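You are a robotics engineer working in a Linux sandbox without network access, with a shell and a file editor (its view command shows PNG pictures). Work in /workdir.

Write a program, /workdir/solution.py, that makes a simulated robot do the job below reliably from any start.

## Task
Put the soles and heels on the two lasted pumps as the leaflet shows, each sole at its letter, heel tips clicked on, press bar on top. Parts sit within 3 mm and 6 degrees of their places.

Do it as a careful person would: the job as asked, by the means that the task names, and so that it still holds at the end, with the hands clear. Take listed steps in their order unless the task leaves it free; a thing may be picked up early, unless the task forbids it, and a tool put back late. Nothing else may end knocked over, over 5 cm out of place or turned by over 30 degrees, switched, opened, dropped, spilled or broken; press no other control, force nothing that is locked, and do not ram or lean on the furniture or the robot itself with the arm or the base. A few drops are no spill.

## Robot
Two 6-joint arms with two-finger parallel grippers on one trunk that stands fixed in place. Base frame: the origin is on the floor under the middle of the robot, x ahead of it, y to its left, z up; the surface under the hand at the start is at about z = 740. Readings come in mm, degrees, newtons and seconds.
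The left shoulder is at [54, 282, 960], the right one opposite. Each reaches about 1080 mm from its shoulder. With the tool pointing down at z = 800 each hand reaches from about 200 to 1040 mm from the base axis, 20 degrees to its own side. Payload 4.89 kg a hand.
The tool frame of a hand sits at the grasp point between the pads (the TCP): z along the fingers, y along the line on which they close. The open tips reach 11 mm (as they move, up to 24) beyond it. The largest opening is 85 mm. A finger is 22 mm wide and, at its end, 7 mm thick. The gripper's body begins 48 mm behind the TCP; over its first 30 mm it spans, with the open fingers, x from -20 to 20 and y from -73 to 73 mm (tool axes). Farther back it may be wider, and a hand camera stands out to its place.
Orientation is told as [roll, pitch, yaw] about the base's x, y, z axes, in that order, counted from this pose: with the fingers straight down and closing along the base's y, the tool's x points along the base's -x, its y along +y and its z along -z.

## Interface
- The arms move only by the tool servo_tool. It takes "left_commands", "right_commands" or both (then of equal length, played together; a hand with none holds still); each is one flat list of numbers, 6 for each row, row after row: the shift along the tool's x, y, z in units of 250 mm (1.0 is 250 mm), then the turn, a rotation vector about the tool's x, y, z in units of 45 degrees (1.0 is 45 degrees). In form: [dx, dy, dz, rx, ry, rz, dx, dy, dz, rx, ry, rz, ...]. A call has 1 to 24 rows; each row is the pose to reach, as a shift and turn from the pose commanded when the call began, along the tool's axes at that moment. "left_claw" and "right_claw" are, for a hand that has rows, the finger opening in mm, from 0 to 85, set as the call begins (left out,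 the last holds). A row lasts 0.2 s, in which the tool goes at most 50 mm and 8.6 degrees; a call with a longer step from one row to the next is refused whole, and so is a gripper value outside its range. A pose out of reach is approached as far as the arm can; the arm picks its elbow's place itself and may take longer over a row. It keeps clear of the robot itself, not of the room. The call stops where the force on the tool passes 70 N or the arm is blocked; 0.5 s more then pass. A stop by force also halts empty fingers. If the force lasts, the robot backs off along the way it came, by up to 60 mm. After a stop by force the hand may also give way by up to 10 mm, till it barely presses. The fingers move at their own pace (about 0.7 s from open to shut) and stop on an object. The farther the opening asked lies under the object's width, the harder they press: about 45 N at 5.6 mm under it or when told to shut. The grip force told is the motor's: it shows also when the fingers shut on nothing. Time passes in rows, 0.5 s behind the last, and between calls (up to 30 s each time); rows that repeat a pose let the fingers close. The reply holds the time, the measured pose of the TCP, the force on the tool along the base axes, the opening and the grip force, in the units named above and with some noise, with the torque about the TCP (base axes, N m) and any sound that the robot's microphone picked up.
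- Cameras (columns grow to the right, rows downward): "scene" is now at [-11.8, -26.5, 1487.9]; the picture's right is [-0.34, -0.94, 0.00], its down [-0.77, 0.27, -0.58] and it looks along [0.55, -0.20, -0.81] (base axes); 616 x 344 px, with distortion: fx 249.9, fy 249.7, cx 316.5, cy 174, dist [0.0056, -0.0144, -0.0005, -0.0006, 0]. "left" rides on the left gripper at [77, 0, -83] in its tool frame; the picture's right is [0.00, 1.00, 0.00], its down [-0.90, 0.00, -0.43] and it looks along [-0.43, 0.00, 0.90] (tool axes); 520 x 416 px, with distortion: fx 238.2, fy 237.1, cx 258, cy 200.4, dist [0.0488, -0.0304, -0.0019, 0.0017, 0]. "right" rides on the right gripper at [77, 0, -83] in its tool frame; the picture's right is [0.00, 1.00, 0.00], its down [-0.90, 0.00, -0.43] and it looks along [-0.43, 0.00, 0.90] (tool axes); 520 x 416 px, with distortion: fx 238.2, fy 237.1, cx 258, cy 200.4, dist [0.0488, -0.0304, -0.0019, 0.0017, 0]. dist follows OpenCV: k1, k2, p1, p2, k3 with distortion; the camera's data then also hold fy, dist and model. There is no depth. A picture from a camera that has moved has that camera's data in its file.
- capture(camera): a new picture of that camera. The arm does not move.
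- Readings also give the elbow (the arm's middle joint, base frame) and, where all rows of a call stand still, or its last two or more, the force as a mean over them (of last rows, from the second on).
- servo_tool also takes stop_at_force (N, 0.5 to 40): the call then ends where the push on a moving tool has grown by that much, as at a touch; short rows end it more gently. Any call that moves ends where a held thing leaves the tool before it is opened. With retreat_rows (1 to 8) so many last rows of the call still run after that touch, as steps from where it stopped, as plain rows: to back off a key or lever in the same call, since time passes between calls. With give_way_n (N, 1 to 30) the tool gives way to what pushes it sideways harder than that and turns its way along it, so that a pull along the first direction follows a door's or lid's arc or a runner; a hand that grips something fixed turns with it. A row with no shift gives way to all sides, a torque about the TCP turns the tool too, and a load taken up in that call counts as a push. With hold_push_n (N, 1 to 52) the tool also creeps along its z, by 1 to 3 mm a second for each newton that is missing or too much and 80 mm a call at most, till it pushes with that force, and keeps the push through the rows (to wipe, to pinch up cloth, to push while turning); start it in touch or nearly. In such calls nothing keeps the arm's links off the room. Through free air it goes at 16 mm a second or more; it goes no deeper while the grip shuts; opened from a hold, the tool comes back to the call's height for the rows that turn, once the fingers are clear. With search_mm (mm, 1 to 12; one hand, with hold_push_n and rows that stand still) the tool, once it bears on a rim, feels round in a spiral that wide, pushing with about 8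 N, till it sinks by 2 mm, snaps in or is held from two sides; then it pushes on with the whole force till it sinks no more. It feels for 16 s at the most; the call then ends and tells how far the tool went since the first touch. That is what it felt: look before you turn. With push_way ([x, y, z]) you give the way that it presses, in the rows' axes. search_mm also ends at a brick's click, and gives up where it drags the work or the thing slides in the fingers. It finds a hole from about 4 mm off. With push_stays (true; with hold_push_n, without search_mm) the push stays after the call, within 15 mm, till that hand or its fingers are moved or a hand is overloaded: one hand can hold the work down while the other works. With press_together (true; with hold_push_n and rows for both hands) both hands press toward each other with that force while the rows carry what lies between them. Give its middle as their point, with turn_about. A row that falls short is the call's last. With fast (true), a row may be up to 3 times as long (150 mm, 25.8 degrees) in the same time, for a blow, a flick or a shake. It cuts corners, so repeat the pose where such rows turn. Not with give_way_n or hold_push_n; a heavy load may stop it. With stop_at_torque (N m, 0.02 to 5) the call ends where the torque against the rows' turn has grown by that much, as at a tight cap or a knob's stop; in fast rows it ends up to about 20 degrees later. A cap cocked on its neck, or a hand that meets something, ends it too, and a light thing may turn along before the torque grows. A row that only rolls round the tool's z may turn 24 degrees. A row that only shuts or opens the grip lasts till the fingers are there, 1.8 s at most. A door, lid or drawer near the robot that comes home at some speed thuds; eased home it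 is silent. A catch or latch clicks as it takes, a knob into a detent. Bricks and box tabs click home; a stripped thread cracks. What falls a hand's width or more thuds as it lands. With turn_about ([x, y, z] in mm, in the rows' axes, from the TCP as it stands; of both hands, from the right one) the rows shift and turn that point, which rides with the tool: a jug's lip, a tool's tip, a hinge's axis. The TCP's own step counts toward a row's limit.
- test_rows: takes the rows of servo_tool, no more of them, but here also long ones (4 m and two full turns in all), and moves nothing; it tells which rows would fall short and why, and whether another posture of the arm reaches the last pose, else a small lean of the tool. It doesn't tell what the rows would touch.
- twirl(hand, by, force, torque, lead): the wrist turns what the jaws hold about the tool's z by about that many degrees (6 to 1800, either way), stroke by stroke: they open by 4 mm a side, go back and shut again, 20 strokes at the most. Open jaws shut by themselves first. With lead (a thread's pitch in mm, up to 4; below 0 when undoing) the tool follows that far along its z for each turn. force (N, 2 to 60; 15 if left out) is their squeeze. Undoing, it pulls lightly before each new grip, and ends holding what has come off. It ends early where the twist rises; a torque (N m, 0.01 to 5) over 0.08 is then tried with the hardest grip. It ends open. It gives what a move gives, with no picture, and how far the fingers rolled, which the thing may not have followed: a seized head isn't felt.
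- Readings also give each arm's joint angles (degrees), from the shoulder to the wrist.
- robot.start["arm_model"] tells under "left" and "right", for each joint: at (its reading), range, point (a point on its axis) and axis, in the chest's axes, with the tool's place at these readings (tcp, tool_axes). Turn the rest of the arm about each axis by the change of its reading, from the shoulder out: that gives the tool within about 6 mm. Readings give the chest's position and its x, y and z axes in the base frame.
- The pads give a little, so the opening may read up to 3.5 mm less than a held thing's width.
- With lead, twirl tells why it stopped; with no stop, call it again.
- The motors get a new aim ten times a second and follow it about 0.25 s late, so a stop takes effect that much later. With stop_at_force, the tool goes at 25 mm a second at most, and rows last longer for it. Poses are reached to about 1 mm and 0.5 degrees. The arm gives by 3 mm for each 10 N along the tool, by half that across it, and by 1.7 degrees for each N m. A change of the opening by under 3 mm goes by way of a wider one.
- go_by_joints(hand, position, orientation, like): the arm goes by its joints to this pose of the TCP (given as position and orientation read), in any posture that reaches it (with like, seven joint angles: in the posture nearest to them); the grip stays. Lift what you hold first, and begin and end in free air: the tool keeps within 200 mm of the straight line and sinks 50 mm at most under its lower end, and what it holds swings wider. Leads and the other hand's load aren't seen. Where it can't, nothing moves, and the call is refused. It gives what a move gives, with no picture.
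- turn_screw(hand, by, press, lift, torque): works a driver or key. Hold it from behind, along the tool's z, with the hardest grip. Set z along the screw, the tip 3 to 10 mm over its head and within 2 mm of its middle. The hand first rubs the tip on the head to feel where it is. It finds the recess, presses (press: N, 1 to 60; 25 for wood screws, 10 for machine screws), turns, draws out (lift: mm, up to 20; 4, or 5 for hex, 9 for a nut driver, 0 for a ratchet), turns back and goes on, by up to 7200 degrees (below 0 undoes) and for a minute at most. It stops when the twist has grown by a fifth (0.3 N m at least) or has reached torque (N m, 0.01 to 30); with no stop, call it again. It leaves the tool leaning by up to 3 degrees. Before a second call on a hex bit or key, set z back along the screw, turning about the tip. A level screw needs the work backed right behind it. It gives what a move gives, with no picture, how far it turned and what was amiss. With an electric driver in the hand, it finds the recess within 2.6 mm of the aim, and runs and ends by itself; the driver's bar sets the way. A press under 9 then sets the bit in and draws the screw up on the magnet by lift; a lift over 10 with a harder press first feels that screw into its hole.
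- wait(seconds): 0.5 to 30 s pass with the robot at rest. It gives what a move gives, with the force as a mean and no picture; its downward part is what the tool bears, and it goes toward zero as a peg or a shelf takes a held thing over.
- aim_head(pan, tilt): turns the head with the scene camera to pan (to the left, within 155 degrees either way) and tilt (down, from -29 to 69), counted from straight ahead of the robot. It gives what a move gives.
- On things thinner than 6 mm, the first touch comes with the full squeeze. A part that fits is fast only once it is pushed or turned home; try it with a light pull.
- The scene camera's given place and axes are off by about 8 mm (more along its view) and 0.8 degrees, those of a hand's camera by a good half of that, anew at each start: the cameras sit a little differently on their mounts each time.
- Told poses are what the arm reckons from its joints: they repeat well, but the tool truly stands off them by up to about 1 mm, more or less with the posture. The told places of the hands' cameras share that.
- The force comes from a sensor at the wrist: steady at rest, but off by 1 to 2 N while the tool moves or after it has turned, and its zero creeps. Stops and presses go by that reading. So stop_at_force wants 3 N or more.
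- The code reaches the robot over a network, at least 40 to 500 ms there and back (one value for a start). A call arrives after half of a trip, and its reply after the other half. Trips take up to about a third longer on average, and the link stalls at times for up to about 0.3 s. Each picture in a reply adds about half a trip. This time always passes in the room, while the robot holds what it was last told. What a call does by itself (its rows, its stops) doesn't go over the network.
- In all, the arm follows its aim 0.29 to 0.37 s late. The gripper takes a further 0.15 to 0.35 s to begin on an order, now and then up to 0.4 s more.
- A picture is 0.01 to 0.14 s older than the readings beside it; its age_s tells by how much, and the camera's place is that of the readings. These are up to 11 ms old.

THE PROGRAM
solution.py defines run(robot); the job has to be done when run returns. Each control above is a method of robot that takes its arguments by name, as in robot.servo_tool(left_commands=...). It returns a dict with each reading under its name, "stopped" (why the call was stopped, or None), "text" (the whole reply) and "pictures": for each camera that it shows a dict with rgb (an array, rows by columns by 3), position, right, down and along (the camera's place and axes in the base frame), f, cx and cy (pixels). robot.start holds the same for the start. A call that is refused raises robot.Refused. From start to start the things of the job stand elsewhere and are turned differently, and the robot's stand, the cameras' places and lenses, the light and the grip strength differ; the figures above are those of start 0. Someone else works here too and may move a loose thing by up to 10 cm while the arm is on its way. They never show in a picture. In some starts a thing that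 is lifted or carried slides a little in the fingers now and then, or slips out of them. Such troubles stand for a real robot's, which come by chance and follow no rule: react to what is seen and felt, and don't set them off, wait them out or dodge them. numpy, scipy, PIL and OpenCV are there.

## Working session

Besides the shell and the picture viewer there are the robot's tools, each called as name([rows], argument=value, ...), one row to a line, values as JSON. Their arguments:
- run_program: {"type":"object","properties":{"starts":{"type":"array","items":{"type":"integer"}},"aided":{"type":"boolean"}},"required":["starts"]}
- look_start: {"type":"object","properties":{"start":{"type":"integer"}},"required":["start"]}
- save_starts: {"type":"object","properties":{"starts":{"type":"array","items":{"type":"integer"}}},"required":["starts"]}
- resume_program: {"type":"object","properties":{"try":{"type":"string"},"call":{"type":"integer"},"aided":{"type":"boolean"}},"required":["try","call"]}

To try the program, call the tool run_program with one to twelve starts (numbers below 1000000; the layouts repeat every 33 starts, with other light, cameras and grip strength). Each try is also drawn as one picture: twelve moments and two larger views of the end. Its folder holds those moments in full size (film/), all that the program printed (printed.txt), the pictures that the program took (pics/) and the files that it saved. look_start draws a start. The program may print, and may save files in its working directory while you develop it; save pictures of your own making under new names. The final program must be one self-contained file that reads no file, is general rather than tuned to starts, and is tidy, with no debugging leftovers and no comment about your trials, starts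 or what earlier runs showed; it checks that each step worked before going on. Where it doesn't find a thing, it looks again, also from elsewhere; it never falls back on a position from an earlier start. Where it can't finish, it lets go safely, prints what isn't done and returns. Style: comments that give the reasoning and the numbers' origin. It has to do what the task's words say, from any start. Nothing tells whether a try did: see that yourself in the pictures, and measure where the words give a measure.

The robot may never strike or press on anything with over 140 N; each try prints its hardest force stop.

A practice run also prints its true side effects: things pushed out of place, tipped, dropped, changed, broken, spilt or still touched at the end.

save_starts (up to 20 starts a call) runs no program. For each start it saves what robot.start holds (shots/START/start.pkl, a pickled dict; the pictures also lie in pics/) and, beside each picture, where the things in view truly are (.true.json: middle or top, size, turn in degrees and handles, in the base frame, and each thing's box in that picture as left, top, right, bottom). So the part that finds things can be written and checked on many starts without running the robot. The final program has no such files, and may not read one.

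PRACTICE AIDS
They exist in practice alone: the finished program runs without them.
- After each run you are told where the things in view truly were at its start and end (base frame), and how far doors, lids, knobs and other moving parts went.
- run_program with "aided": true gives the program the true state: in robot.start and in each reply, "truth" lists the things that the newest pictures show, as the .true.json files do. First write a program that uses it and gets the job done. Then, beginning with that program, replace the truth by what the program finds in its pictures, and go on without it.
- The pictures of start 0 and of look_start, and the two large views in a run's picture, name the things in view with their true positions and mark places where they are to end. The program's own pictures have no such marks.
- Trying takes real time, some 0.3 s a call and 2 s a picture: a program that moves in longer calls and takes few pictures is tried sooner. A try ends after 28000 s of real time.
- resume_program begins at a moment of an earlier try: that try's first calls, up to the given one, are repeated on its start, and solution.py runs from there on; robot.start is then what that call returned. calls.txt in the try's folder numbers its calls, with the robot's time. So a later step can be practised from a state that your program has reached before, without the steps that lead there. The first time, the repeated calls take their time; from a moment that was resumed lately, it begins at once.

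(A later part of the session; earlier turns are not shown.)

```bash
cd /workdir; cat src/a_base.py src/b_shapes.py src/c_work.py
```

```text
"""Fit soles and heels to two lasted pumps, in the leaflet's order.

Every part is a known rigid shape. Its pose comes from fitting that shape's edges to pictures of
the hand cameras: where it lies, again in the fingers just before it goes on, and once more when it
is on. Units are mm, degrees and newtons; a pose is a 4 x 4 matrix.
"""
import collections
import contextlib
import copy
import functools
import itertools

import cv2
import numpy as np
from scipy import ndimage
from scipy.spatial.transform import Rotation

# ------------------------------------------------------------------------------------------------
# Poses
# ------------------------------------------------------------------------------------------------

UP = np.array([0.0, 0.0, 1.0])


def unit(v):
    v = np.asarray(v, float)
    return v / np.maximum(np.linalg.norm(v, axis=-1, keepdims=True), 1e-9)


def thinned(items, count):
    return items[np.linspace(0, len(items), min(count, len(items)), endpoint=False).astype(int)]


def shift(x, y=None, z=None):
    pose = np.eye(4)
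    pose[:3, 3] = x if y is None else (x, y, z)
    return pose


def turn(vector, about=(0.0, 0.0, 0.0)):
    """The turn by a rotation vector (degrees) about a point."""
    pose = np.eye(4)
    pose[:3, :3] = cv2.Rodrigues(np.radians(np.asarray(vector, float)))[0]
    pose[:3, 3] = about - pose[:3, :3] @ about
    return pose


def flat(position, heading):
    return shift(position) @ turn([0, 0, heading])


def inverse(pose):
    out = np.eye(4)
    out[:3, :3] = pose[:3, :3].T
    out[:3, 3] = -pose[:3, 3] @ pose[:3, :3]
    return out


def apply(pose, points):
    return np.asarray(points, float) @ pose[:3, :3].T + pose[:3, 3]


def apply_each(poses, points):
    return points @ np.ascontiguousarray(poses[:, :3, :3].swapaxes(1, 2)) + poses[:, None, :3, 3]


def rotation_vector(pose):
    return Rotation.from_matrix(pose[:3, :3]).as_rotvec(degrees=True)


def angle(a, b):
    return float(np.degrees(np.arccos(np.clip(unit(a) @ unit(b), -1, 1))))


def heading_of(pose):
    return float(np.degrees(np.arctan2(pose[1, 0], pose[0, 0])))


def swing(a, b):
    """The rotation vector of the shortest turn that takes direction a to direction b."""
    return unit(np.cross(a, b)) * angle(a, b)


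def gap(a, b, point=(0.0, 0.0, 0.0)):
    """How far two poses are apart: mm at a point that rides with them, and degrees."""
    return (float(np.linalg.norm(apply(a, point) - apply(b, point))),
            float(np.linalg.norm(rotation_vector(inverse(a) @ b))))


# ------------------------------------------------------------------------------------------------
# Solids. All dimensions of the work were measured in calibrated close-up pictures.
# ------------------------------------------------------------------------------------------------

def join_distances(a, b):
    """Signed distance to a solid, from the signed distances in two perpendicular directions."""
    return np.hypot(np.maximum(a, 0), np.maximum(b, 0)) + np.minimum(np.maximum(a, b), 0)


def circle(x, y, radius, corners=12):
    a = np.arange(corners) * 2 * np.pi / corners
    radius = radius / np.cos(np.pi / corners)  # the sides' middles, which get sampled, lie on it
    return np.c_[x + radius * np.cos(a), y + radius * np.sin(a)]


def rectangle(x0, x1, y0, y1):
    return np.array([[x0, y0], [x1, y0], [x1, y1], [x0, y1]], float)


def mirrored(half):
    """A counter-clockwise outline from its left half, given from back to front."""
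    half = np.array(half, float)
    return np.vstack([half * [1, -1], half[::-1]])


def level(height):
    return height if callable(height) else lambda x: np.full(np.shape(x), float(height))


class Slab:
    """An outline drawn out between two heights, which may vary along x.

    With `head`, the top has that smaller outline, so the sides lean in.
    """

    def __init__(self, outline, bottom, top, head=None):
        self.outline, self.bottom, self.top = outline, level(bottom), level(top)
        self.head = outline if head is None else head
        x = np.linspace(outline[:, 0].min(), outline[:, 0].max(), 30)
        self.low = np.r_[outline.min(0), self.bottom(x).min()]
        self.high = np.r_[outline.max(0), self.top(x).max()]
        self.corner = self.low[:2] - 12
        size = np.ceil((self.high[:2] + 12 - self.corner) * 2).astype(int)  # half-mm cells
        inside = np.zeros(size[::-1], np.uint8)
        cv2.fillPoly(inside, [np.int32((outline - self.corner) * 32)], 1, shift=4)
        self.field = (cv2.distanceTransform(1 - inside, cv2.DIST_L2, 5)
                      - cv2.distanceTransform(inside, cv2.DIST_L2, 5) + inside) / 2

    def across(self, p):
        """Signed distance from the outline, as seen from above."""
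        cell = (p[..., :2] - self.corner) * 2
        kept = np.clip(cell, 0, np.array(self.field.shape[::-1]) - 1)
        i = (kept + 0.5).astype(int)
        near = self.field[i[..., 1], i[..., 0]]
        beyond = np.maximum(np.maximum(self.low[:2] - p[..., :2], p[..., :2] - self.high[:2]), 0)
        far = np.hypot(beyond[..., 0], beyond[..., 1])
        return np.where(far > 0, np.maximum(near, far), near)

    def distance(self, p):
        x = np.clip(p[..., 0], self.low[0], self.high[0])
        return join_distances(self.across(p), np.maximum(self.bottom(x) - p[..., 2], p[..., 2] - self.top(x)))

    def edges(self, spacing=2.5, hollow=False):
        """Samples of the upper and the lower rim.

        Each has: point, tangent, normal of the flat face, normal of the side, and the way to the
        other rim. A hollow slab is a hole or a pocket: its sides and its floor face inward.
        """
        count = len(self.outline)
        lengths = np.linalg.norm(np.roll(self.outline, -1, 0) - self.outline, axis=1)
        steps = np.where(lengths < 0.5, 0, np.maximum(1, np.round(lengths / spacing))).astype(int)
        i = np.repeat(np.arange(count), steps)
        share = np.concatenate([(np.arange(n) + 0.5) / max(n, 1) for n in steps])[:, None]

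        def rim(outline, height):
            way = outline[(i + 1) % count] - outline[i]
            p = outline[i] + share * way
            slope = np.clip(height(p[:, 0] + 0.5) - height(p[:, 0] - 0.5), -0.6, 0.6)
            return (np.c_[p, height(p[:, 0])], unit(np.c_[way, slope * way[:, 0]]),
                    unit(np.c_[-slope, 0 * slope, 1 + 0 * slope]))

        upper, along, face = rim(self.head, self.top)
        lower, along_below, floor = rim(self.outline, self.bottom)
        sign = -1 if hollow else 1
        side = sign * unit(np.cross(along, upper - lower))
        return (np.stack([upper, along, face, side, lower - upper], 1),
                np.stack([lower, along_below, -sign * floor, side, upper - lower], 1))

    def face_points(self, spacing, margin):
        x, y = np.meshgrid(*(np.arange(self.low[k] + margin + 0.5, self.high[k], spacing) for k in (0, 1)))
        p = np.c_[x.ravel(), y.ravel(), self.top(x.ravel())]
        return p[self.across(p) <= -margin]


# ------------------------------------------------------------------------------------------------
# The work. A shoe's frame lies on its heel seat midway between the two pins, x toward the toe.
# ------------------------------------------------------------------------------------------------

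BENCH = 740.0
SEAT = 95.0                # heel seat over the bench
SHOE_Y = 56.0              # each shoe's pins, from the jig's middle; +y is the one lettered L
PINS, PIN_TOP = (-12.0, 12.0), 41.0
POCKET = np.array([163.2, 6.3])   # middle of the cork's and the pad's pocket on the left shoe
POST_Y, POST_TOP = 116.0, 70.0
RISE = 36.0                # forepart over the heel seat
RECESS = 3.0               # depth of the shank's groove and the cork's pocket
STEEL, LEATHER = 2.0, 3.0  # thickness of shank and outsole
FORESOLE = 2.0             # the outsole's raised forepart, with the pad's pocket in it


def arch(x):
    """Height of the shoe's bottom along its length; shank and outsole follow it."""
    t = np.clip((np.asarray(x) - 26.3) / 109.2, 0, 1)
    return RISE * t * t * (3 - 2 * t)


def heel_outline(back, front, half):
    a = np.linspace(0, np.pi / 2, 13)
    round_end = np.c_[back + 1.03 * half * (1 - np.cos(a) ** 0.87), half * np.sin(a) ** 0.87]
    return mirrored(np.vstack([round_end, [front, half]]))


def pad_outline(play=0.0):
    return mirrored([[-23 - play, 14 + 0.5 * play], [-15 - 0.3 * play, 20.4 + play],
                     [4 + 0.3 * play, 17.4 + play], [23 + play, 8 + 0.65 * play]])


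def shank_outline():
    a = np.linspace(0, np.pi / 2, 5)
    return mirrored(np.vstack([np.c_[-15.2 - 5.6 * np.cos(a), 7 * np.sin(a)],
                               np.c_[116.2 + 5.3 * np.cos(a), 7 * np.sin(a)][::-1]]))


SOLE_X = np.array([-27.5, -24, -19, -13, -5, 5, 16, 28, 42, 56, 68, 80, 90, 100, 112, 124, 134, 144,
                   156, 168, 180, 200, 218.8])
SOLE_INNER = np.array([9.4, 15.9, 20.6, 23.5, 25.8, 27.1, 26.4, 24.3, 22.4, 21.8, 19.9, 18.4, 18.3, 21.2,
                       25.7, 27.9, 29.7, 29.9, 28.1, 25.5, 20.5, 11.3, 2.8])
SOLE_OUTER = np.array([9.4, 15.9, 20.6, 23.5, 25.8, 27.1, 26.4, 24.3, 22.4, 21.6, 22.5, 23.9, 26.1, 30.8,
                       37.0, 40.6, 42.9, 43.0, 40.4, 36.3, 29.2, 15.2, 1.5])


def sole_outline(side):
    left, right = (SOLE_OUTER, SOLE_INNER)[::side]
    return np.vstack([[[-29.4, 0]], np.c_[SOLE_X, -right], np.c_[SOLE_X, left][::-1]])


def hole_rims(top, places=PINS, radius=2.83):
    return [Slab(circle(x, 0, radius), 0, top).edges(hollow=True)[0] for x in places]


class Kind:
    """A kind of thing: its solids, the edges that show in pictures, and its colour.

    `marks` are edges within the outline, such as holes, which tell one end from the other.
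    `rests` are the rolls and pitches (toe down) at which the search for it begins.
    """

    def __init__(self, name, colour, slabs, marks=(), rests=((0, 0),), spacing=2.5):
        self.name, self.colour, self.slabs = name, colour, slabs
        self.rests = [turn([0, pitch, 0]) @ turn([roll, 0, 0]) for roll, pitch in rests]
        self.guises = [self]
        body = self.body = slabs[0]
        self.rim, under = body.edges(spacing)
        self.marks = np.vstack([self.rim[:0], *marks])
        self.edges = np.vstack([self.rim, under, self.marks])
        self.centre = (body.low + body.high) / 2
        self.radius = float(np.max(body.high - body.low)) / 2
        self.face = body.face_points(max(np.sqrt(cv2.contourArea(np.float32(body.outline)) / 70), 4), 2.5)
        self.skin = np.vstack([self.rim[::2, 0], under[::2, 0]])
        self.cover = np.vstack([slab.face_points(0.65, 0) for slab in slabs] + [body.edges(0.65)[1][:, 0]])


def on_edge(shank, side):
    """A shank on edge mirrors the bench in its faces; all that shows is its upper edge, a bright line."""
    guise = copy.copy(shank)
    guise.colour, guise.rests, guise.marks = "line", [turn([90 * side, 0, 0])], shank.marks[:0]
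    upper = shank.edges[side * shank.edges[:, 0, 1] > 5]
    guise.face = (upper[:, 0] + upper[:, 4] / 2)[:len(upper) // 2]
    upper[:, 0] += 0.5 * upper[:, 2]  # blur widens so thin a line
    upper[:, 4] *= 10
    guise.rim = guise.edges = upper
    return guise


def outsole(name, side):
    body = Slab(sole_outline(side), arch, lambda x: arch(x) + LEATHER + FORESOLE * (x > 134))
    pocket = Slab(pad_outline(1.6) + POCKET * [1, side], RISE + LEATHER, RISE + LEATHER + FORESOLE)
    return Kind(name, "leather", [body], hole_rims(LEATHER) + [pocket.edges(4, hollow=True)[0]],
                ((0, 0), (0, 7), (0, 13), (30, 8), (-30, 8)), 4)


def heel_part(name, colour, foot, head, height, pierced=True):
    return Kind(name, colour, [Slab(heel_outline(*foot), 0, height, heel_outline(*head))],
                hole_rims(height) if pierced else ())


def parts_board(side):
    """The board with its rests for the outsole and the shank, and the pedestals of the thin parts."""
    rests = [(-116, -76, -97, -65, 14), (44, 68, -105, -57, 49), (-144, -104, -2, 8, 14), (-9, -4, -11, 17, 50),
             (38, 62, -7, 13, 14), (116, 140, -7, 13, 14), (-56, -28, 69, 93, 14), (114, 140, 69, 93, 14)]
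    slabs = [Slab(rectangle(x0, x1, *sorted((side * y0, side * y1))), 0, top) for x0, x1, y0, y1, top in rests]
    return Kind("parts board", "board", [Slab(rectangle(-162, 162, -122, 122), 0, 6)] + slabs,
                [slab.edges(5)[0] for slab in slabs[:4]], spacing=10)


SHANK = Kind("steel shank", "steel", [Slab(shank_outline(), arch, lambda x: arch(x) + STEEL)],
             hole_rims(STEEL), ((0, 20.5), (0, 13), (0, 0), (180, -14)))
SHANK.guises += [on_edge(SHANK, 1), on_edge(SHANK, -1)]
CORK = Kind("cork filler", "cork", [Slab(pad_outline(), 0, 3)])
PAD = Kind("grip pad", "black", [Slab(pad_outline(), 0, 5)])
SOLES = {1: outsole("left outsole", 1), -1: outsole("right outsole", -1)}
BLOCK = heel_part("heel block", "maroon", (-28.1, 27.1, 25.5), (-25.6, 24.7, 23.0), 16)
TRIM = heel_part("heel trim", "brass", (-25.2, 24.5, 22.7), (-25.2, 24.5, 22.7), 4)
LIFT = heel_part("heel lift", "pine", (-24.9, 24.4, 22.5), (-23.7, 23.1, 21.3), 12)
TIP = heel_part("heel tip", "black", (-23.6, 23.1, 21.1), (-23.2, 22.7, 20.7), 8, pierced=False)
KNOB = Slab(circle(0, 0, 11.5, 20), 10, 35)
BAR = Kind("press bar", "yellow", [Slab(rectangle(-130, 130, -12, 12), 0, 10), KNOB],
           hole_rims(10, (-POST_Y, POST_Y), 4.6) + [KNOB.edges(3)[0]], spacing=4)
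BOARDS = {side: parts_board(side) for side in (1, -1)}
PLATE = Kind("jig plate", "blue", [Slab(rectangle(-62.2, 211.3, -128, 128), -SEAT, 8 - SEAT)]
             + [Slab(circle(x, y, 8), -SEAT, 14 - SEAT) for x in (-45, 195) for y in (-112, 112)], spacing=8)

STOCK = {SHANK: 2, CORK: 2, SOLES[1]: 1, SOLES[-1]: 1, PAD: 2, BLOCK: 2, TRIM: 2, LIFT: 2, TIP: 2, BAR: 1}


class Step:
    """A part and its place in the jig's frame. `entry` is how high over it the part meets its guides."""

    def __init__(self, kind, side, height):
        self.kind, self.side = kind, side
        self.pinned = kind not in (CORK, PAD)
        self.recess = {SHANK: RECESS, CORK: RECESS, PAD: FORESOLE}.get(kind, 0)
        x, y = POCKET if kind in (CORK, PAD, BAR) else (0, 0)
        self.places = [flat([x, side * (SHOE_Y + y), height], a) for a in ((90, -90) if kind is BAR else (0,))]
        self.entry = POST_TOP - height if kind is BAR else PIN_TOP - height if self.pinned else self.recess
        self.clear = self.entry + 30
        self.name = kind.name + {1: " on pump L", -1: " on pump R", 0: ""}[side]
        self.thing = self.goal = None  # once it has been put on


def leaflet():
    """The steps in the leaflet's order, with each part's height over the heel seat."""
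    layers = [(SHANK, -RECESS), (CORK, RISE - RECESS), (None, 0), (PAD, RISE + LEATHER),
              (BLOCK, LEATHER), (TRIM, LEATHER + 16), (LIFT, LEATHER + 20), (TIP, LEATHER + 32)]
    return ([Step(kind or SOLES[side], side, height) for kind, height in layers for side in (1, -1)]
            + [Step(BAR, 0, RISE + LEATHER + 5)])


class Thing:
    def __init__(self, kind, pose, merit=1.0):
        self.kind, self.guise, self.pose, self.merit, self.fitted = kind.guises[0], kind, pose, merit, False
        self.centre = apply(pose, kind.centre)
        corners = apply(pose, [c for slab in kind.slabs for c in itertools.product(*zip(slab.low, slab.high))])
        self.low, self.high = corners.min(0), corners.max(0)

    def encloses(self, points, margin):
        return np.all((points > self.low - margin) & (points < self.high + margin), -1)

    def overlaps(self, other):
        """Whether the two can only be sightings of one and the same thing."""
        return max(np.mean(a.distance(apply(b.pose, b.kind.face)) < (9 if a.kind is b.kind else 3))
                   for a, b in ((self, other), (other, self))) > 0.6

    def distance(self, points, reach=30):
        local = apply(inverse(self.pose), points)
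        first, last = local.min(0) - reach, local.max(0) + reach
        return np.min([slab.distance(local) for slab in self.kind.slabs
                       if slab is self.kind.body or np.all(slab.low < last) and np.all(slab.high > first)], 0)


class Jig:
    """The plate with the two pumps, and the corner of the room that it is bolted into.

    Its frame lies midway between the two shoes' frames.
    """
    centre = np.array([75.0, 0.0, 0.0])

    def __init__(self):
        def last(x):
            return np.interp(x, [-29, 0, 50, 80, 110, 140, 170, 200, 219], [-55, -66, -65, -50, -28, -10, 2, 18, 30])

        self.shoes, self.rods, hollows = [], [], []
        for side in (1, -1):
            y = side * SHOE_Y
            self.shoes.append(Slab(sole_outline(side) * [1, 1.015] + [0, y], last, arch))
            hollows += [Slab(pad_outline(1.6) + POCKET * [1, side] + [0, y], RISE - RECESS, RISE),
                        Slab(rectangle(-22.7, 134.8, y - 9, y + 9), lambda x: arch(x) - RECESS, arch)]
            self.rods += [(x, y, 2.5, PIN_TOP) for x in PINS] + [(POCKET[0], side * POST_Y, 4, POST_TOP)]
            self.rods += [(16, y, 14, -50), (156, side * 62, 10, 0)]  # the lasts' stands
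        self.edges = np.vstack([rim for hollow in hollows for rim in hollow.edges(3.5, hollow=True)]
                               + [shoe.edges(8)[0] for shoe in self.shoes] + [PLATE.edges])
        self.pale = np.vstack([hollow.face_points(11, 2) for hollow in hollows])
        bottoms = np.vstack([shoe.face_points(11, 2) for shoe in self.shoes])
        self.maroon = bottoms[np.all([hollow.across(bottoms) > 2 for hollow in hollows], 0)]
        self.corner = np.array([-130.0, -200.0, -100.0])
        grid = np.moveaxis(np.mgrid[0:210, 0:200, 0:125], 0, -1) * 2.0 + self.corner
        self.field = np.minimum(*(shoe.distance(grid) for shoe in self.shoes))
        for x, y, radius, top in self.rods:
            across = np.hypot(grid[..., 0] - x, grid[..., 1] - y) - radius
            self.field = np.minimum(self.field, join_distances(across, grid[..., 2] - top))

    def distance(self, p):
        """Distance from the shoes, pins and posts, out of a table of 2 mm cells."""
        cell = (p - self.corner) / 2
        kept = np.clip(cell, 0, np.array(self.field.shape) - 1)
        return (ndimage.map_coordinates(self.field, np.moveaxis(kept, -1, 0), order=1)
                + np.abs(cell - kept).max(-1) * 1.5)

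    @staticmethod
    def room_distance(p):
        """Distance from the right wall, the back wall and the leaflet, which leans back on a ledge."""
        x, y, z = p[..., 0], p[..., 1], p[..., 2]
        slope = 0.893 * (252 - x) + 0.451 * (z - 35)
        front = np.maximum(slope, join_distances(250 - x, 20 - z))
        leaflet = join_distances(front, np.abs(y) - 225)
        return np.minimum(np.minimum(y + 480.5, 412.5 - x), leaflet)
```

```bash
cd /workdir; cat src/d_vision.py src/e_scan.py
```

```text
# ------------------------------------------------------------------------------------------------
# The gripper's shape, in the tool frame
# ------------------------------------------------------------------------------------------------

def finger_reach(opening):
    """How far the tips stand beyond the TCP: they swing on 57.5 mm links (checked by touch)."""
    return np.sqrt(57.5 ** 2 - (opening / 2 - 5.5) ** 2) - 32.8


def gripper_blocks(opening):
    """Pads, finger backs, links and palm: each a half width in x and a convex outline in (y, z)."""
    y, z = opening / 2, finger_reach(opening)
    elbow = np.array([63 + 0.11 * opening, -64 - 0.33 * opening])
    half = [(11, [(y, z), (y + 7.5, z), (y + 7.5, z - 38), (y, z - 38)]),
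            (9, [(y + 7, z - 7), (y + 13.5, z - 7), (y + 14, z - 38), (y + 7, z - 38)]),
            (15, [(y + 2, z - 37), (y + 32, z - 45), elbow, elbow - [22, 8]]),
            (19.5, [(y + 1, z - 39), (y + 14, z - 39), (20, -82), (6, -82)]),
            (19.5, [(0, -48), (16, -48), (43, -85), (0, -100)])]
    return [(x, np.array(outline, float) * [side, 1]) for x, outline in half for side in (1, -1)]


def block_points(half_width, outline, spacing):
    rim = np.vstack([np.linspace(a, b, int(np.ceil(np.linalg.norm(b - a) / spacing)), endpoint=False)
                     for a, b in zip(outline, np.roll(outline, -1, 0))])
    across = np.linspace(-half_width, half_width, int(np.ceil(2 * half_width / spacing)) + 1)
    return np.c_[np.repeat(across, len(rim)), np.tile(rim, (len(across), 1))]


@functools.lru_cache(64)
def finger_points(opening):
    return np.vstack([block_points(*block, 7.6) for block in gripper_blocks(opening)[:4]])


@functools.lru_cache(64)
def body_points(opening):
    """Links, palm, the camera, and the box on the gripper's back."""
    camera = block_points(19, rectangle(-21, 21, -113, -83), 21) + [82, 0, 0]
    box = block_points(13, rectangle(-17, 17, -123, -85), 26) + [-44, 0, 0]
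    return np.vstack([block_points(*block, 15) for block in gripper_blocks(opening)[4:6]]
                     + [block_points(*block, 20) for block in gripper_blocks(opening)[6:]] + [camera, box])


# ------------------------------------------------------------------------------------------------
# Pictures, and fitting a shape's edges to them
# ------------------------------------------------------------------------------------------------

# A hand camera's nominal right, down and along axes and place, in the tool frame.
MOUNT = shift(76.75, 0, -83) @ turn([0, -25.5, 0]) @ turn([0, 0, 90])
# The middle of what it sees beside the fingers, and the turns of the tool that aim this downward.
GAZE = unit([-0.25, 0, 1])
VIEWS = np.array([turn([slant * np.cos(bearing), slant * np.sin(bearing), 0]) @ turn([180, 0, 0])
                  @ turn([0, 0, roll]) @ turn(swing(GAZE, UP))
                  for slant in range(0, 51, 10) for bearing in np.radians(range(0, 360 if slant else 1, 30))
                  for roll in range(0, 360, 30)])
# Brightness and two colour differences. Shadows change mostly the first, so colour counts for more.
OPPONENT = np.float32([[0.3, 0.55, 0.15], [1, -1, 0], [0.45, 0.45, -0.9]])
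# Colours as measured against the bench's green, which takes out light and colour cast:
# log(red / green), log(blue / green), their scatter, and the range of log(brightness).
COLOURS = {"green": (0, 0, 0.05, 0.06, -2, 1), "steel": (0.19, 0.13, 0.06, 0.06, -0.45, 2),
           "black": (0.22, 0.12, 0.06, 0.07, -2, -0.6), "cork": (0.52, -0.35, 0.04, 0.05, -0.7, 0.4),
           "leather": (0.44, -0.25, 0.05, 0.05, -0.5, 2), "board": (0.4, -0.23, 0.08, 0.08, -0.9, 2),
           "maroon": (1.1, 0.37, 0.3, 0.15, -2.5, -0.3), "brass": (0.39, -0.62, 0.07, 0.17, -0.9, 2),
           "pine": (0.29, -0.08, 0.06, 0.07, -0.6, 2), "yellow": (0.42, -0.6, 0.08, 0.22, -0.7, 2)}
# Edge samples of a shape, where a picture shows them, and how much each of them tells.
Edges = collections.namedtuple("Edges", "points pixels normal outward trust clear")


def sample(image, pixels):
    return cv2.remap(image, np.float32(pixels), None, cv2.INTER_LINEAR)


class Picture:
    def __init__(self, data, hand=None):
        self.rgb, self.hand = data["rgb"], hand
        self.lens = (data["f"], data.get("fy", data["f"]), data["cx"], data["cy"], *data.get("dist", [0] * 5)[:4])
        self.told = shift(data["position"])
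        left, _, right = np.linalg.svd(np.array([data["right"], data["down"], data["along"]], float).T)
        self.told[:3, :3] = left @ right
        self.free = np.ones(self.rgb.shape[:2], np.uint8)
        if hand:
            # The camera's axes are told more finely than the tool's, but its place has an offset
            # of its own, so that is taken from the tool's reading.
            self.tool = self.told @ inverse(MOUNT)
            self.tool[:3, 3] = hand.pose[:3, 3]
            self.told = shift(-hand.offset) @ self.tool @ MOUNT
            self.opening = hand.opening
            self.mask_gripper()
            some = self.rgb[::4, ::4].reshape(-1, 3) + 2.0
            bench = (some[:, 1] > np.maximum(1.06 * some[:, 0], 1.02 * some[:, 2])) & (np.abs(some[:, 1] - 145) < 95)
            if bench.mean() > 0.05:
                hand.greens.append(np.median(some[bench], 0))
        self.opponent = self.rgb.astype(np.float32) @ OPPONENT.T

    @property
    def pose(self):
        return shift(self.hand.offset) @ self.told @ self.hand.mount_error if self.hand else self.told

    def project(self, points, pose=None):
        pose = self.pose if pose is None else pose
        c = (points - pose[:3, 3]) @ pose[:3, :3]
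        depth = np.maximum(c[..., 2], 1.0)
        x, y = c[..., 0] / depth, c[..., 1] / depth
        fx, fy, cx, cy, k1, k2, p1, p2 = self.lens
        r2 = x * x + y * y
        fade = np.minimum(1, 2.2 / (r2 + 1e-9))  # the lens model folds back beyond the corners
        radial = 1 + r2 * fade * (k1 + k2 * r2 * fade)
        return np.stack([cx + fx * (x * radial + fade * (2 * p1 * x * y + p2 * (r2 + 2 * x * x))),
                         cy + fy * (y * radial + fade * (2 * p2 * x * y + p1 * (r2 + 2 * y * y)))], -1)

    def blot(self, mask, points, margin=2):
        """Clear the picture of the points' convex hull, as far as it is before the camera, from a mask."""
        depth = (points - self.pose[:3, 3]) @ self.pose[:3, 2] - 10
        front, back = depth > 0, depth <= 0
        if not front.any():
            return
        share = (depth[front, None] / (depth[front, None] - depth[back]))[..., None]
        cuts = points[front, None] * (1 - share) + points[back] * share
        hull = cv2.convexHull(np.int32(self.project(np.vstack([points[front], *cuts])) + 0.5))
        cv2.fillConvexPoly(mask, hull, 0)
        cv2.polylines(mask, [hull], True, 0, 2 * margin + 1)

    def mask_gripper(self):
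        self.free[:] = 0
        self.free[5:-5, 5:-5] = 1
        tool = shift(self.hand.offset) @ self.told @ inverse(MOUNT)
        for block in gripper_blocks(self.opening):
            self.blot(self.free, apply(tool, block_points(*block, 40)), 4)

    def past_shoes(self, jig, jig_pose):
        """The mask of where the bench can be seen past the gripper, the shoes and the leaflet."""
        mask = self.free.copy()
        for shoe in jig.shoes:
            x = shoe.outline[:, 0]
            for low, high in ((-30, 42), (42, 90), (90, 220)):
                part = shoe.outline[(x >= low) & (x <= high)]
                under = np.maximum(shoe.bottom(part[:, 0]), shoe.top(part[:, 0]) - 45)
                self.blot(mask, apply(jig_pose, np.vstack([np.c_[part, shoe.top(part[:, 0])], np.c_[part, under]])))
        self.blot(mask, apply(jig_pose, [(x, y, z) for x, z in ((250, 22), (250, 40), (410, 22), (410, 325))
                                         for y in (-222, 222)]))
        return mask

    def likeness(self, colour):
        """How much each pixel is of that colour, from 0 to 1."""
        if colour == "line":
            blue = np.log(cv2.GaussianBlur(np.float32(self.rgb[..., 2]), (0, 0), 0.8) + 10)
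            ridge = cv2.morphologyEx(blue, cv2.MORPH_TOPHAT, cv2.getStructuringElement(cv2.MORPH_ELLIPSE, (7, 7)))
            return cv2.dilate(ridge ** 3 / (ridge ** 3 + 0.1 ** 3), np.ones((3, 3)))
        redness, blueness, red_scatter, blue_scatter, darkest, lightest = COLOURS[colour]
        bench = np.float32(np.median(self.hand.greens, 0))
        red, green, blue = np.moveaxis(np.log((cv2.GaussianBlur(self.rgb, (0, 0), 0.6) + np.float32(2)) / bench), 2, 0)
        # In glare red and green run into their limit; blue is the last to do so.
        limit = np.log(252 / bench)
        due_green = np.minimum(blue - blueness, limit[1])
        due_red = np.minimum(blue - blueness + redness, limit[0])
        off = (((red - green - due_red + due_green) / red_scatter) ** 2 + ((green - due_green) / blue_scatter) ** 2
               + ((green - np.clip(green, darkest, lightest)) / 0.1) ** 2)
        return 1 / (1 + (off / 3) ** 2)

    def shows(self, pixels, mask=None):
        mask = self.free if mask is None else mask
        i = np.clip(pixels + 0.5, 0, np.array(mask.shape[::-1]) - 1).astype(int)
        return mask[i[..., 1], i[..., 0]] > 0

    def find_edges(self, edges, pose, reach, mask=None):
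        """Look up to `reach` pixels to each side of the edge samples that ought to show."""
        camera = self.pose
        points = apply(pose, edges[:, 0])
        pixels = self.project(points, camera)
        along, outward, wall = (self.project(apply(pose, edges[:, 0] + edges[:, k]), camera) - pixels
                                for k in (1, 3, 4))
        along = unit(along)
        normal = along[:, ::-1] * [-1, 1]
        outward, wall = np.sign(np.sum(outward * normal, 1)), np.abs(np.sum(wall * normal, 1))
        eye = unit(camera[:3, 3] - points) @ pose[:3, :3]
        face, side = np.sum(eye * edges[:, 2], 1), np.sum(eye * edges[:, 3], 1)
        inner = np.sum(edges[:, 2] * edges[:, 4], 1) > 0
        seen = np.where(inner, (face > 0.2) & (side > 0), (face > 0.2) | (side > 0.1)) & self.shows(pixels, mask)
        # A side wall under 3.5 pixels high blurs into one edge, somewhere between its two rims.
        # The crease atop a higher one is faint, and must not be mistaken for the outline below it.
        merged = (side > 0) & (wall < 3.5)
        crease = (face > 0) & (side > 0) & ~merged
        seen &= ~crease | (wall > 1.6 * reach)
        trust = np.where(merged, 0.5 / (1 + wall ** 2), np.where(crease, 0.6, 1.0))
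        points, pixels, along, normal, outward, trust = (
            a[seen] for a in (edges[:, 0], pixels, along, normal, outward * ~crease, trust))
        if not len(points):
            return Edges(points, pixels, normal, outward, trust, trust)
        steps = np.arange(-reach - 3, reach + 3.1, 0.5)
        line = pixels[:, None] + steps[:, None] * normal[:, None]
        profile = sum(cv2.remap(self.opponent, np.float32(line + k * along[:, None]), None, cv2.INTER_CUBIC,
                                borderMode=cv2.BORDER_REPLICATE) for k in (-0.8, 0.8))
        slope = np.linalg.norm(ndimage.gaussian_filter1d(profile, 1.4, axis=1, order=1), axis=2)[:, 5:-5]
        before, here, after = slope[:, :-2], slope[:, 1:-1], slope[:, 2:]
        steps = steps[6:-6]
        merit = ((here > before) & (here >= after) & self.shows(line[:, 6:-6], mask)) * here / (here + 12)
        merit = merit * np.exp(-1.1 * (steps / reach) ** 2)
        best = np.arange(len(points)), merit.argmax(1)
        before, here, after = before[best], here[best], after[best]
        offset = steps[best[1]] + np.clip(0.25 * (before - after) / np.minimum(before - 2 * here + after, -1e-6), -1, 1)
        clear = (merit[best] > 0) * here ** 2 / (here ** 2 + 3.5 ** 2)  # grain is about 1.5 levels a pixel
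        return Edges(points, pixels + offset[:, None] * normal, normal, outward, trust, clear)

    def misfit(self, found, pose, camera=None):
        """By how many pixels the edge samples, in this pose, miss the edges found."""
        return np.sum((self.project(apply(pose, found.points), camera) - found.pixels) * found.normal, 1)


def nudged(pose, step, centre):
    """The pose shifted along and turned about its own axes, the turn about a point of its own."""
    return pose @ shift(step[:3]) @ turn(step[3:6], centre)


def solve(errors, guess, spread, weight, scale):
    """One robust Gauss-Newton step; the unknowns are expected within `spread` of zero."""
    error = errors(guess)
    slopes = np.array([(errors(guess + 1e-3 * e) - error) / 1e-3 for e in np.eye(len(guess))]).T
    step = np.zeros(len(guess))
    for round_ in range(5):
        width = scale * (2 if round_ == 0 else 1)
        w = weight / (1 + ((error + slopes @ step) / width) ** 2) ** 2
        step = -np.linalg.solve(slopes.T @ (slopes * w[:, None]) + np.diag(spread ** -2.0),
                                slopes.T @ (w * error) + guess * spread ** -2.0)
    return guess + step, error + slopes @ step


def fit(kind, pose, pictures, reaches=(4, 2.5, 1.5, 1.5), spread=(10,) * 6, masks=None, pivot=None):
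    """Refine a pose. Also gives the share of the edges in view that lie on an edge of the pictures.

    Blur makes light things look larger and dark ones smaller. So that this isn't taken for their
    distance, the outline may grow or shrink: that is the seventh unknown, in pixels.
    """
    step, share, pivot = np.zeros(7), 0.0, kind.centre if pivot is None else pivot
    cameras = [picture.pose for picture in pictures]
    for reach in reaches:
        now = nudged(pose, step, pivot)
        found = [picture.find_edges(kind.edges, now, reach, mask)
                 for picture, mask in zip(pictures, masks or [None] * len(pictures))]
        joined = Edges(*map(np.concatenate, zip(*found)))

        def errors(x):
            moved = nudged(pose, x, pivot)
            return x[6] * joined.outward + np.concatenate(
                [picture.misfit(edges, moved, camera) for picture, edges, camera in zip(pictures, found, cameras)])

        if joined.trust.sum() < 10:
            return pose, 0.0
        step, error = solve(errors, step, np.r_[spread, 0.7], joined.trust * joined.clear, reach / 2.5)
        share = float(np.sum(joined.trust * joined.clear * (np.abs(error) < 0.8)) / joined.trust.sum())
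    return nudged(pose, step, pivot), share


def support(edges, pose, pictures, masks=None):
    """The share of the edges in view that lie on an edge of the pictures."""
    on_edge = in_view = 0.0
    for picture, mask in zip(pictures, masks or [None] * len(pictures)):
        found = picture.find_edges(edges, pose, 1.5, mask)
        on_edge += np.sum(found.trust * found.clear * (np.abs(picture.misfit(found, pose)) < 0.8))
        in_view += found.trust.sum()
    return on_edge / max(in_view, 1)


def spot_jig(picture, jig, guess, reach, step):
    """Search for the maroon shoes with their pale grooves and pockets. Gives the pose and its score."""
    red, green, blue = np.moveaxis(picture.rgb + np.float32(3), 2, 0)
    maroon = cv2.GaussianBlur(np.float32((red > 1.55 * green) & (blue > 0.9 * green) & (red > 30)), (0, 0), 1)
    layers = np.dstack([maroon, 1 - maroon, np.ones_like(maroon)]) * picture.free[..., None]
    for headings in ((-8, -4, 0, 4, 8), (-2, -1, 0, 1, 2)):
        moves = np.mgrid[-reach:reach + 0.1:step, -reach:reach + 0.1:step, 0:1].reshape(3, -1).T
        trials = []
        for heading in headings:
            pose = guess @ turn([0, 0, heading], jig.centre)
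            on, off = (sample(layers, picture.project(apply(pose, p) + moves[:, None])).mean(1)
                       for p in (jig.maroon, jig.pale))
            merit = on[:, 0] / np.maximum(on[:, 2], 0.8) * off[:, 1] / np.maximum(off[:, 2], 0.8)
            trials.append((shift(moves[merit.argmax()]) @ pose, merit.max()))
        guess, score = max(trials, key=lambda trial: trial[1])
        reach, step = step, step / 4
    return guess, score


def calibrate(hand, pictures, jig, guess):
    """Find how the hand's camera sits on its mount, from views of the jig with the wrist turned.

    Gives the jig's pose as this arm reckons it, and the edges' support.
    """
    spotted = [(picture, *spot_jig(picture, jig, guess, 48, 4)) for picture in pictures]
    views = [(picture, pose) for picture, pose, score in spotted if score > 0.6]
    if len(views) < 2:
        return guess, 0.0
    # Mount: twice the stated scatter. Jig: anywhere near, but flat on the bench.
    spread = np.array([6, 6, 6, 1, 1, 1, 20, 20, 0.7, 0.1, 0.1, 3], float)
    guess, step = views[0][1], np.zeros(12)
    for reach in (6, 5, 4, 2.5, 1.5, 1.5):
        found = []
        for picture, pose in views:
            high = jig.edges[:, 0, 2] > -50
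            found += [(picture, picture.find_edges(jig.edges[high], pose, reach)),
                      (picture, picture.find_edges(jig.edges[~high], pose, reach, picture.past_shoes(jig, pose)))]

        def errors(x):
            mount, moved = shift(x[:3]) @ turn(x[3:6]), nudged(guess, x[6:], jig.centre)
            return np.concatenate([picture.misfit(edges, moved, picture.told @ mount) for picture, edges in found])

        trust, clear = np.hstack([(edges.trust, edges.clear) for _, edges in found])
        for scale in (20, 6, 2) if reach == 6 else (reach / 2.5,):
            step, error = solve(errors, step, spread, trust * clear, scale)
        hand.mount_error = shift(step[:3]) @ turn(step[3:6])
        views = [(picture, nudged(guess, step[6:], jig.centre)) for picture in pictures]
    return views[0][1], float(np.sum(trust * clear * (np.abs(error) < 0.8)) / trust.sum())


# ------------------------------------------------------------------------------------------------
# Finding things on the bench
# ------------------------------------------------------------------------------------------------

class Scan:
    """Edges and colours of several pictures, thrown onto level planes over a part of the bench.

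    A real edge falls on the same spot from every view in the plane of its own height, so a shape
    is looked for by summing along its rim through these planes.
    """
    CELL, LAYER, LAYERS = 2.0, 6.0, 10

    def __init__(self, place, pictures, low, high, kinds, floor=BENCH):
        self.pictures, self.floor = pictures, floor
        self.colours = ["green"] + sorted({guise.colour for kind in kinds for guise in kind.guises})
        self.masks = [picture.past_shoes(place.jig, place.jig_pose) if floor == BENCH else picture.free
                      for picture in pictures]
        self.corner = np.r_[low[:2], floor + 3]
        self.steps = np.array([self.CELL, self.CELL, self.LAYER])
        self.size = np.r_[np.ceil(np.subtract(high[:2], low[:2]) / self.CELL), self.LAYERS].astype(int)
        self.grid = np.float32(np.moveaxis(np.indices(self.size[:2]), 0, -1) * self.CELL + self.corner[:2])
        self.volume = np.zeros((self.LAYERS, 2 + len(self.colours), *self.size[:2]), np.float32)
        self.seen = np.zeros((self.LAYERS, 1, *self.size[:2]), np.float32)
        for picture, mask in zip(pictures, self.masks):
            self.add(picture, mask)
        self.indoors = place.jig.room_distance(apply(inverse(place.jig_pose), np.insert(self.grid, 2, BENCH, -1))) > 2
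        self.volume *= self.indoors / (self.seen + 0.01)

    def add(self, picture, mask):
        eye = picture.pose[:3, 3]
        height = eye[2] - BENCH
        first, last = (np.clip((eye[:2] + side * 1.4 * height - self.corner[:2]) / self.CELL, 0, self.size[:2])
                       .astype(int) for side in (-1, 1))
        if np.any(last - first < 5):
            return
        window = np.s_[first[0]:last[0], first[1]:last[1]]
        smooth = cv2.GaussianBlur(picture.opponent, (0, 0), 170 / height)
        likenesses = [picture.likeness(colour) for colour in self.colours]
        steep = np.float32((300 / height) / (1 + np.sum((self.grid[window] - eye[:2]) ** 2, -1) / height ** 2) ** 3)
        for layer in range(self.LAYERS):
            pixels = np.float32(picture.project(np.insert(self.grid[window], 2, self.corner[2] + layer * self.LAYER, -1)))
            plan = sample(smooth, pixels)
            dx, dy = (cv2.Sobel(plan, cv2.CV_32F, *order, scale=1 / 8) for order in ((0, 1), (1, 0)))
            # Twice the edge's angle, so that it doesn't matter which side is the lighter one.
            doubled = [product @ np.ones(3, np.float32) for product in (dx * dx - dy * dy, 2 * dx * dy)]
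            strongest = cv2.dilate(np.hypot(*doubled), np.ones((3, 3))) + 3.5 ** 2
            weight = sample(np.float32(mask), pixels) * steep
            self.seen[layer, 0][window] += weight
            for k, channel in enumerate([d / strongest for d in doubled] + [sample(c, pixels) for c in likenesses]):
                self.volume[layer, k][window] += weight * channel

    def score(self, kind, poses):
        """How well each pose's rim lies on edges and its face on the kind's colour."""
        def read(channel, points):
            cells = (apply_each(poses, points) - self.corner) / self.steps
            return ndimage.map_coordinates(self.volume[:, channel], np.moveaxis(cells, -1, 0)[[2, 0, 1]],
                                           order=1, mode="nearest")

        edges = np.vstack([thinned(kind.rim, 48), thinned(kind.marks, 12)])
        along = apply_each(poses, edges[:, 1]) - poses[:, None, :3, 3]
        doubled = 2 * np.arctan2(along[..., 0], -along[..., 1])
        on_edges = np.mean(read(0, edges[:, 0]) * np.cos(doubled) + read(1, edges[:, 0]) * np.sin(doubled), 1)
        return on_edges * (0.4 + 0.6 * read(2 + self.colours.index(kind.colour), thinned(kind.face, 24)).mean(1))

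    def sweep(self, kind):
        """Try every place, heading and rest in 4 mm steps. Gives scores with poses, the best first."""
        bins = np.arange(8) * np.pi / 4
        pad = int(1.5 * kind.radius / 4) + 2
        maps = [[cv2.dilate(np.maximum(layer[0] * np.float32(np.cos(a)) + layer[1] * np.float32(np.sin(a)), 0),
                            np.ones((3, 3))) for a in bins] + [layer[2 + self.colours.index(kind.colour)]]
                for layer in self.volume]
        maps = np.pad(np.int16(np.array(maps)[..., ::2, ::2] * 500), [(0, 0), (0, 0), (pad, pad), (pad, pad)])
        rows, columns = np.array(maps.shape[2:]) - 2 * pad

        def mean(points, channels):
            total = np.zeros((rows, columns), np.int16)
            cells = np.round((points - [0, 0, 3]) / [4, 4, self.LAYER]).astype(int) + [pad, pad, 0]
            for (i, j, layer), channel in zip(cells.tolist(), channels):
                total += maps[min(max(layer, 0), self.LAYERS - 1), channel, i:i + rows, j:j + columns]
            return total * np.float32(0.002 / len(points))

        rim, face, found = thinned(kind.rim, 28), thinned(kind.face, 12), []
        for rest, lowest in itertools.product(kind.rests, (0,) if kind.colour == "board" else (0, 7, 14)):
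            for heading in np.linspace(0, 360, int(kind.radius * 1.2), endpoint=False):
                pose = flat([0, 0, lowest - apply(rest, kind.skin)[:, 2].min()], heading) @ rest
                pose[:2, 3] -= apply(pose, kind.centre)[:2]
                along = rim[:, 1] @ pose[:2, :3].T
                points, ways = apply(pose, rim[:, 0]), np.arctan2(along[:, 0], -along[:, 1]) * 8 / np.pi
                ways = np.round(ways).astype(int) % 8
                # Both sides have to match, or any straight edge would get half the score.
                scores = np.sqrt(mean(points[:14], ways[:14]) * mean(points[14:], ways[14:]))
                scores *= 0.4 + 0.6 * mean(apply(pose, face), itertools.repeat(8))
                for _ in range(2):
                    _, best, _, (j, i) = cv2.minMaxLoc(scores)
                    found.append((best, shift(*self.corner[:2] + [4 * i, 4 * j], self.floor) @ pose))
                    cv2.circle(scores, (j, i), 6, 0, -1)
        return sorted(found, key=lambda item: -item[0])

    def polish(self, kind, pose):
        """Climb to the best score nearby, with ever smaller random changes of all six coordinates."""
        random = np.random.default_rng(0)
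        half = (kind.body.high - kind.body.low) / 2
        usual = np.r_[2, 2, 3, np.degrees([2.5 / half[1], 3.5 / half[0], 2.5 / half[0]])]
        if kind.colour == "board":
            usual[2:5] = 0
        for size in (1.3, 1, 1, 0.7, 0.5, 0.35, 0.25):
            steps = random.normal(size=(120, 6)) * usual * size * (random.random((120, 6)) < 0.6)
            steps[0] = 0
            poses = np.tile(np.eye(4), (len(steps), 1, 1))
            poses[:, :3, :3] = Rotation.from_rotvec(steps[:, 3:], degrees=True).as_matrix()
            poses[:, :3, 3] = steps[:, :3] + kind.centre - poses[:, :3, :3] @ kind.centre
            poses = pose @ poses
            poses[:, 2, 3] = np.maximum(poses[:, 2, 3], self.floor - (poses[:, 2, :3] @ kind.skin.T).min(1))
            scores = self.score(kind, poses)
            pose = poses[scores.argmax()]
        return scores.max(), pose

    def verify(self, kind, pose, tilt=10):
        """Fit the shape to the pictures that show it best, and rate it by edges, marks and colour."""
        face = apply(pose, kind.face)
        ratings = [picture.shows(picture.project(face), mask).mean() * unit(picture.pose[:3, 3] - face[0])[2]
                   / np.linalg.norm(picture.pose[:3, 3] - face[0]) for picture, mask in zip(self.pictures, self.masks)]
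        best = [i for i in np.argsort(ratings)[::-1][:5] if ratings[i] >= 0.3 * max(ratings)]
        pictures, masks = [self.pictures[i] for i in best], [self.masks[i] for i in best]
        spread = (10, 10, 0.5, 0.1, 0.1, 10) if kind.colour == "board" else (10, 10, 10, tilt, tilt, 10)
        pose, merit = fit(kind, pose, pictures, (3, 2, 1.5, 1.5), spread, masks)
        if len(kind.marks):
            merit *= 0.6 + 0.4 * min(support(kind.marks, pose, pictures, masks) / 0.7, 1)
        cells = np.clip(np.round((apply(pose, kind.face) - self.corner) / self.steps), 0, self.size - 1).astype(int)
        colour = self.volume[cells[:, 2], 2 + self.colours.index(kind.colour), cells[:, 0], cells[:, 1]].mean()
        return Thing(kind, pose, merit * min(0.3 + colour, 1))

    def candidates(self, kind, places=4):
        return sorted((thing for guise in kind.guises for thing in self.sightings(guise, places)),
                      key=lambda thing: -thing.merit)

    def sightings(self, kind, places):
        """The likeliest few places of the kind, each with its rival ways of lying there."""
        groups = []
        for score, pose in self.sweep(kind):
            if score < 0.25:
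                break
            group = next((g for g in groups if gap(g[0][1], pose, kind.centre)[0] < 0.6 * kind.radius), None)
            if group is None and len(groups) < places:
                groups.append([(score, pose)])
            elif group and len(group) < 8 and score > 0.75 * group[0][0]:
                apart = np.array([np.abs(apply(p - pose, kind.skin)).max() for _, p in group])
                if apart.min() > 9 and np.sum(apart < 0.5 * kind.radius) < 3:
                    group.append((score, pose))
        found = []
        for group in groups:
            rivals = [self.polish(kind, pose) for _, pose in group]
            enough = max(0.15, 0.75 * max(score for score, _ in rivals))
            found += [self.verify(kind, pose) for score, pose in rivals if score >= enough]
        return found

    def clutter(self, known):
        """Whatever else hides the bench from all views, as boxes as high as it could be."""
        hidden = (self.volume[:, 2] < 0.15) & (self.seen[:, 0] > 0.3) & self.indoors
        for thing in known:
            hidden &= thing.kind.body.across(apply(inverse(thing.pose), np.insert(self.grid, 2, thing.centre[2], -1))) > 10
        count, labels = cv2.connectedComponents(cv2.morphologyEx(np.uint8(hidden[0]), cv2.MORPH_OPEN, np.ones((7, 7))))
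        heights, found = np.cumprod(hidden, 0).sum(0) * self.LAYER, []
        for cells in (labels == k for k in range(1, count)):
            middle, size, heading = cv2.minAreaRect(self.grid[cells])
            height = np.percentile(heights[cells], 80)
            outline = rectangle(-0.5, 0.5, -0.5, 0.5) * np.add(size, 4)
            box = Slab(outline, 0, height + 6 if height < self.LAYERS * self.LAYER else 110)
            found.append(Thing(Kind("clutter", None, [box], spacing=20), flat([*middle, BENCH], heading)))
        return found
```

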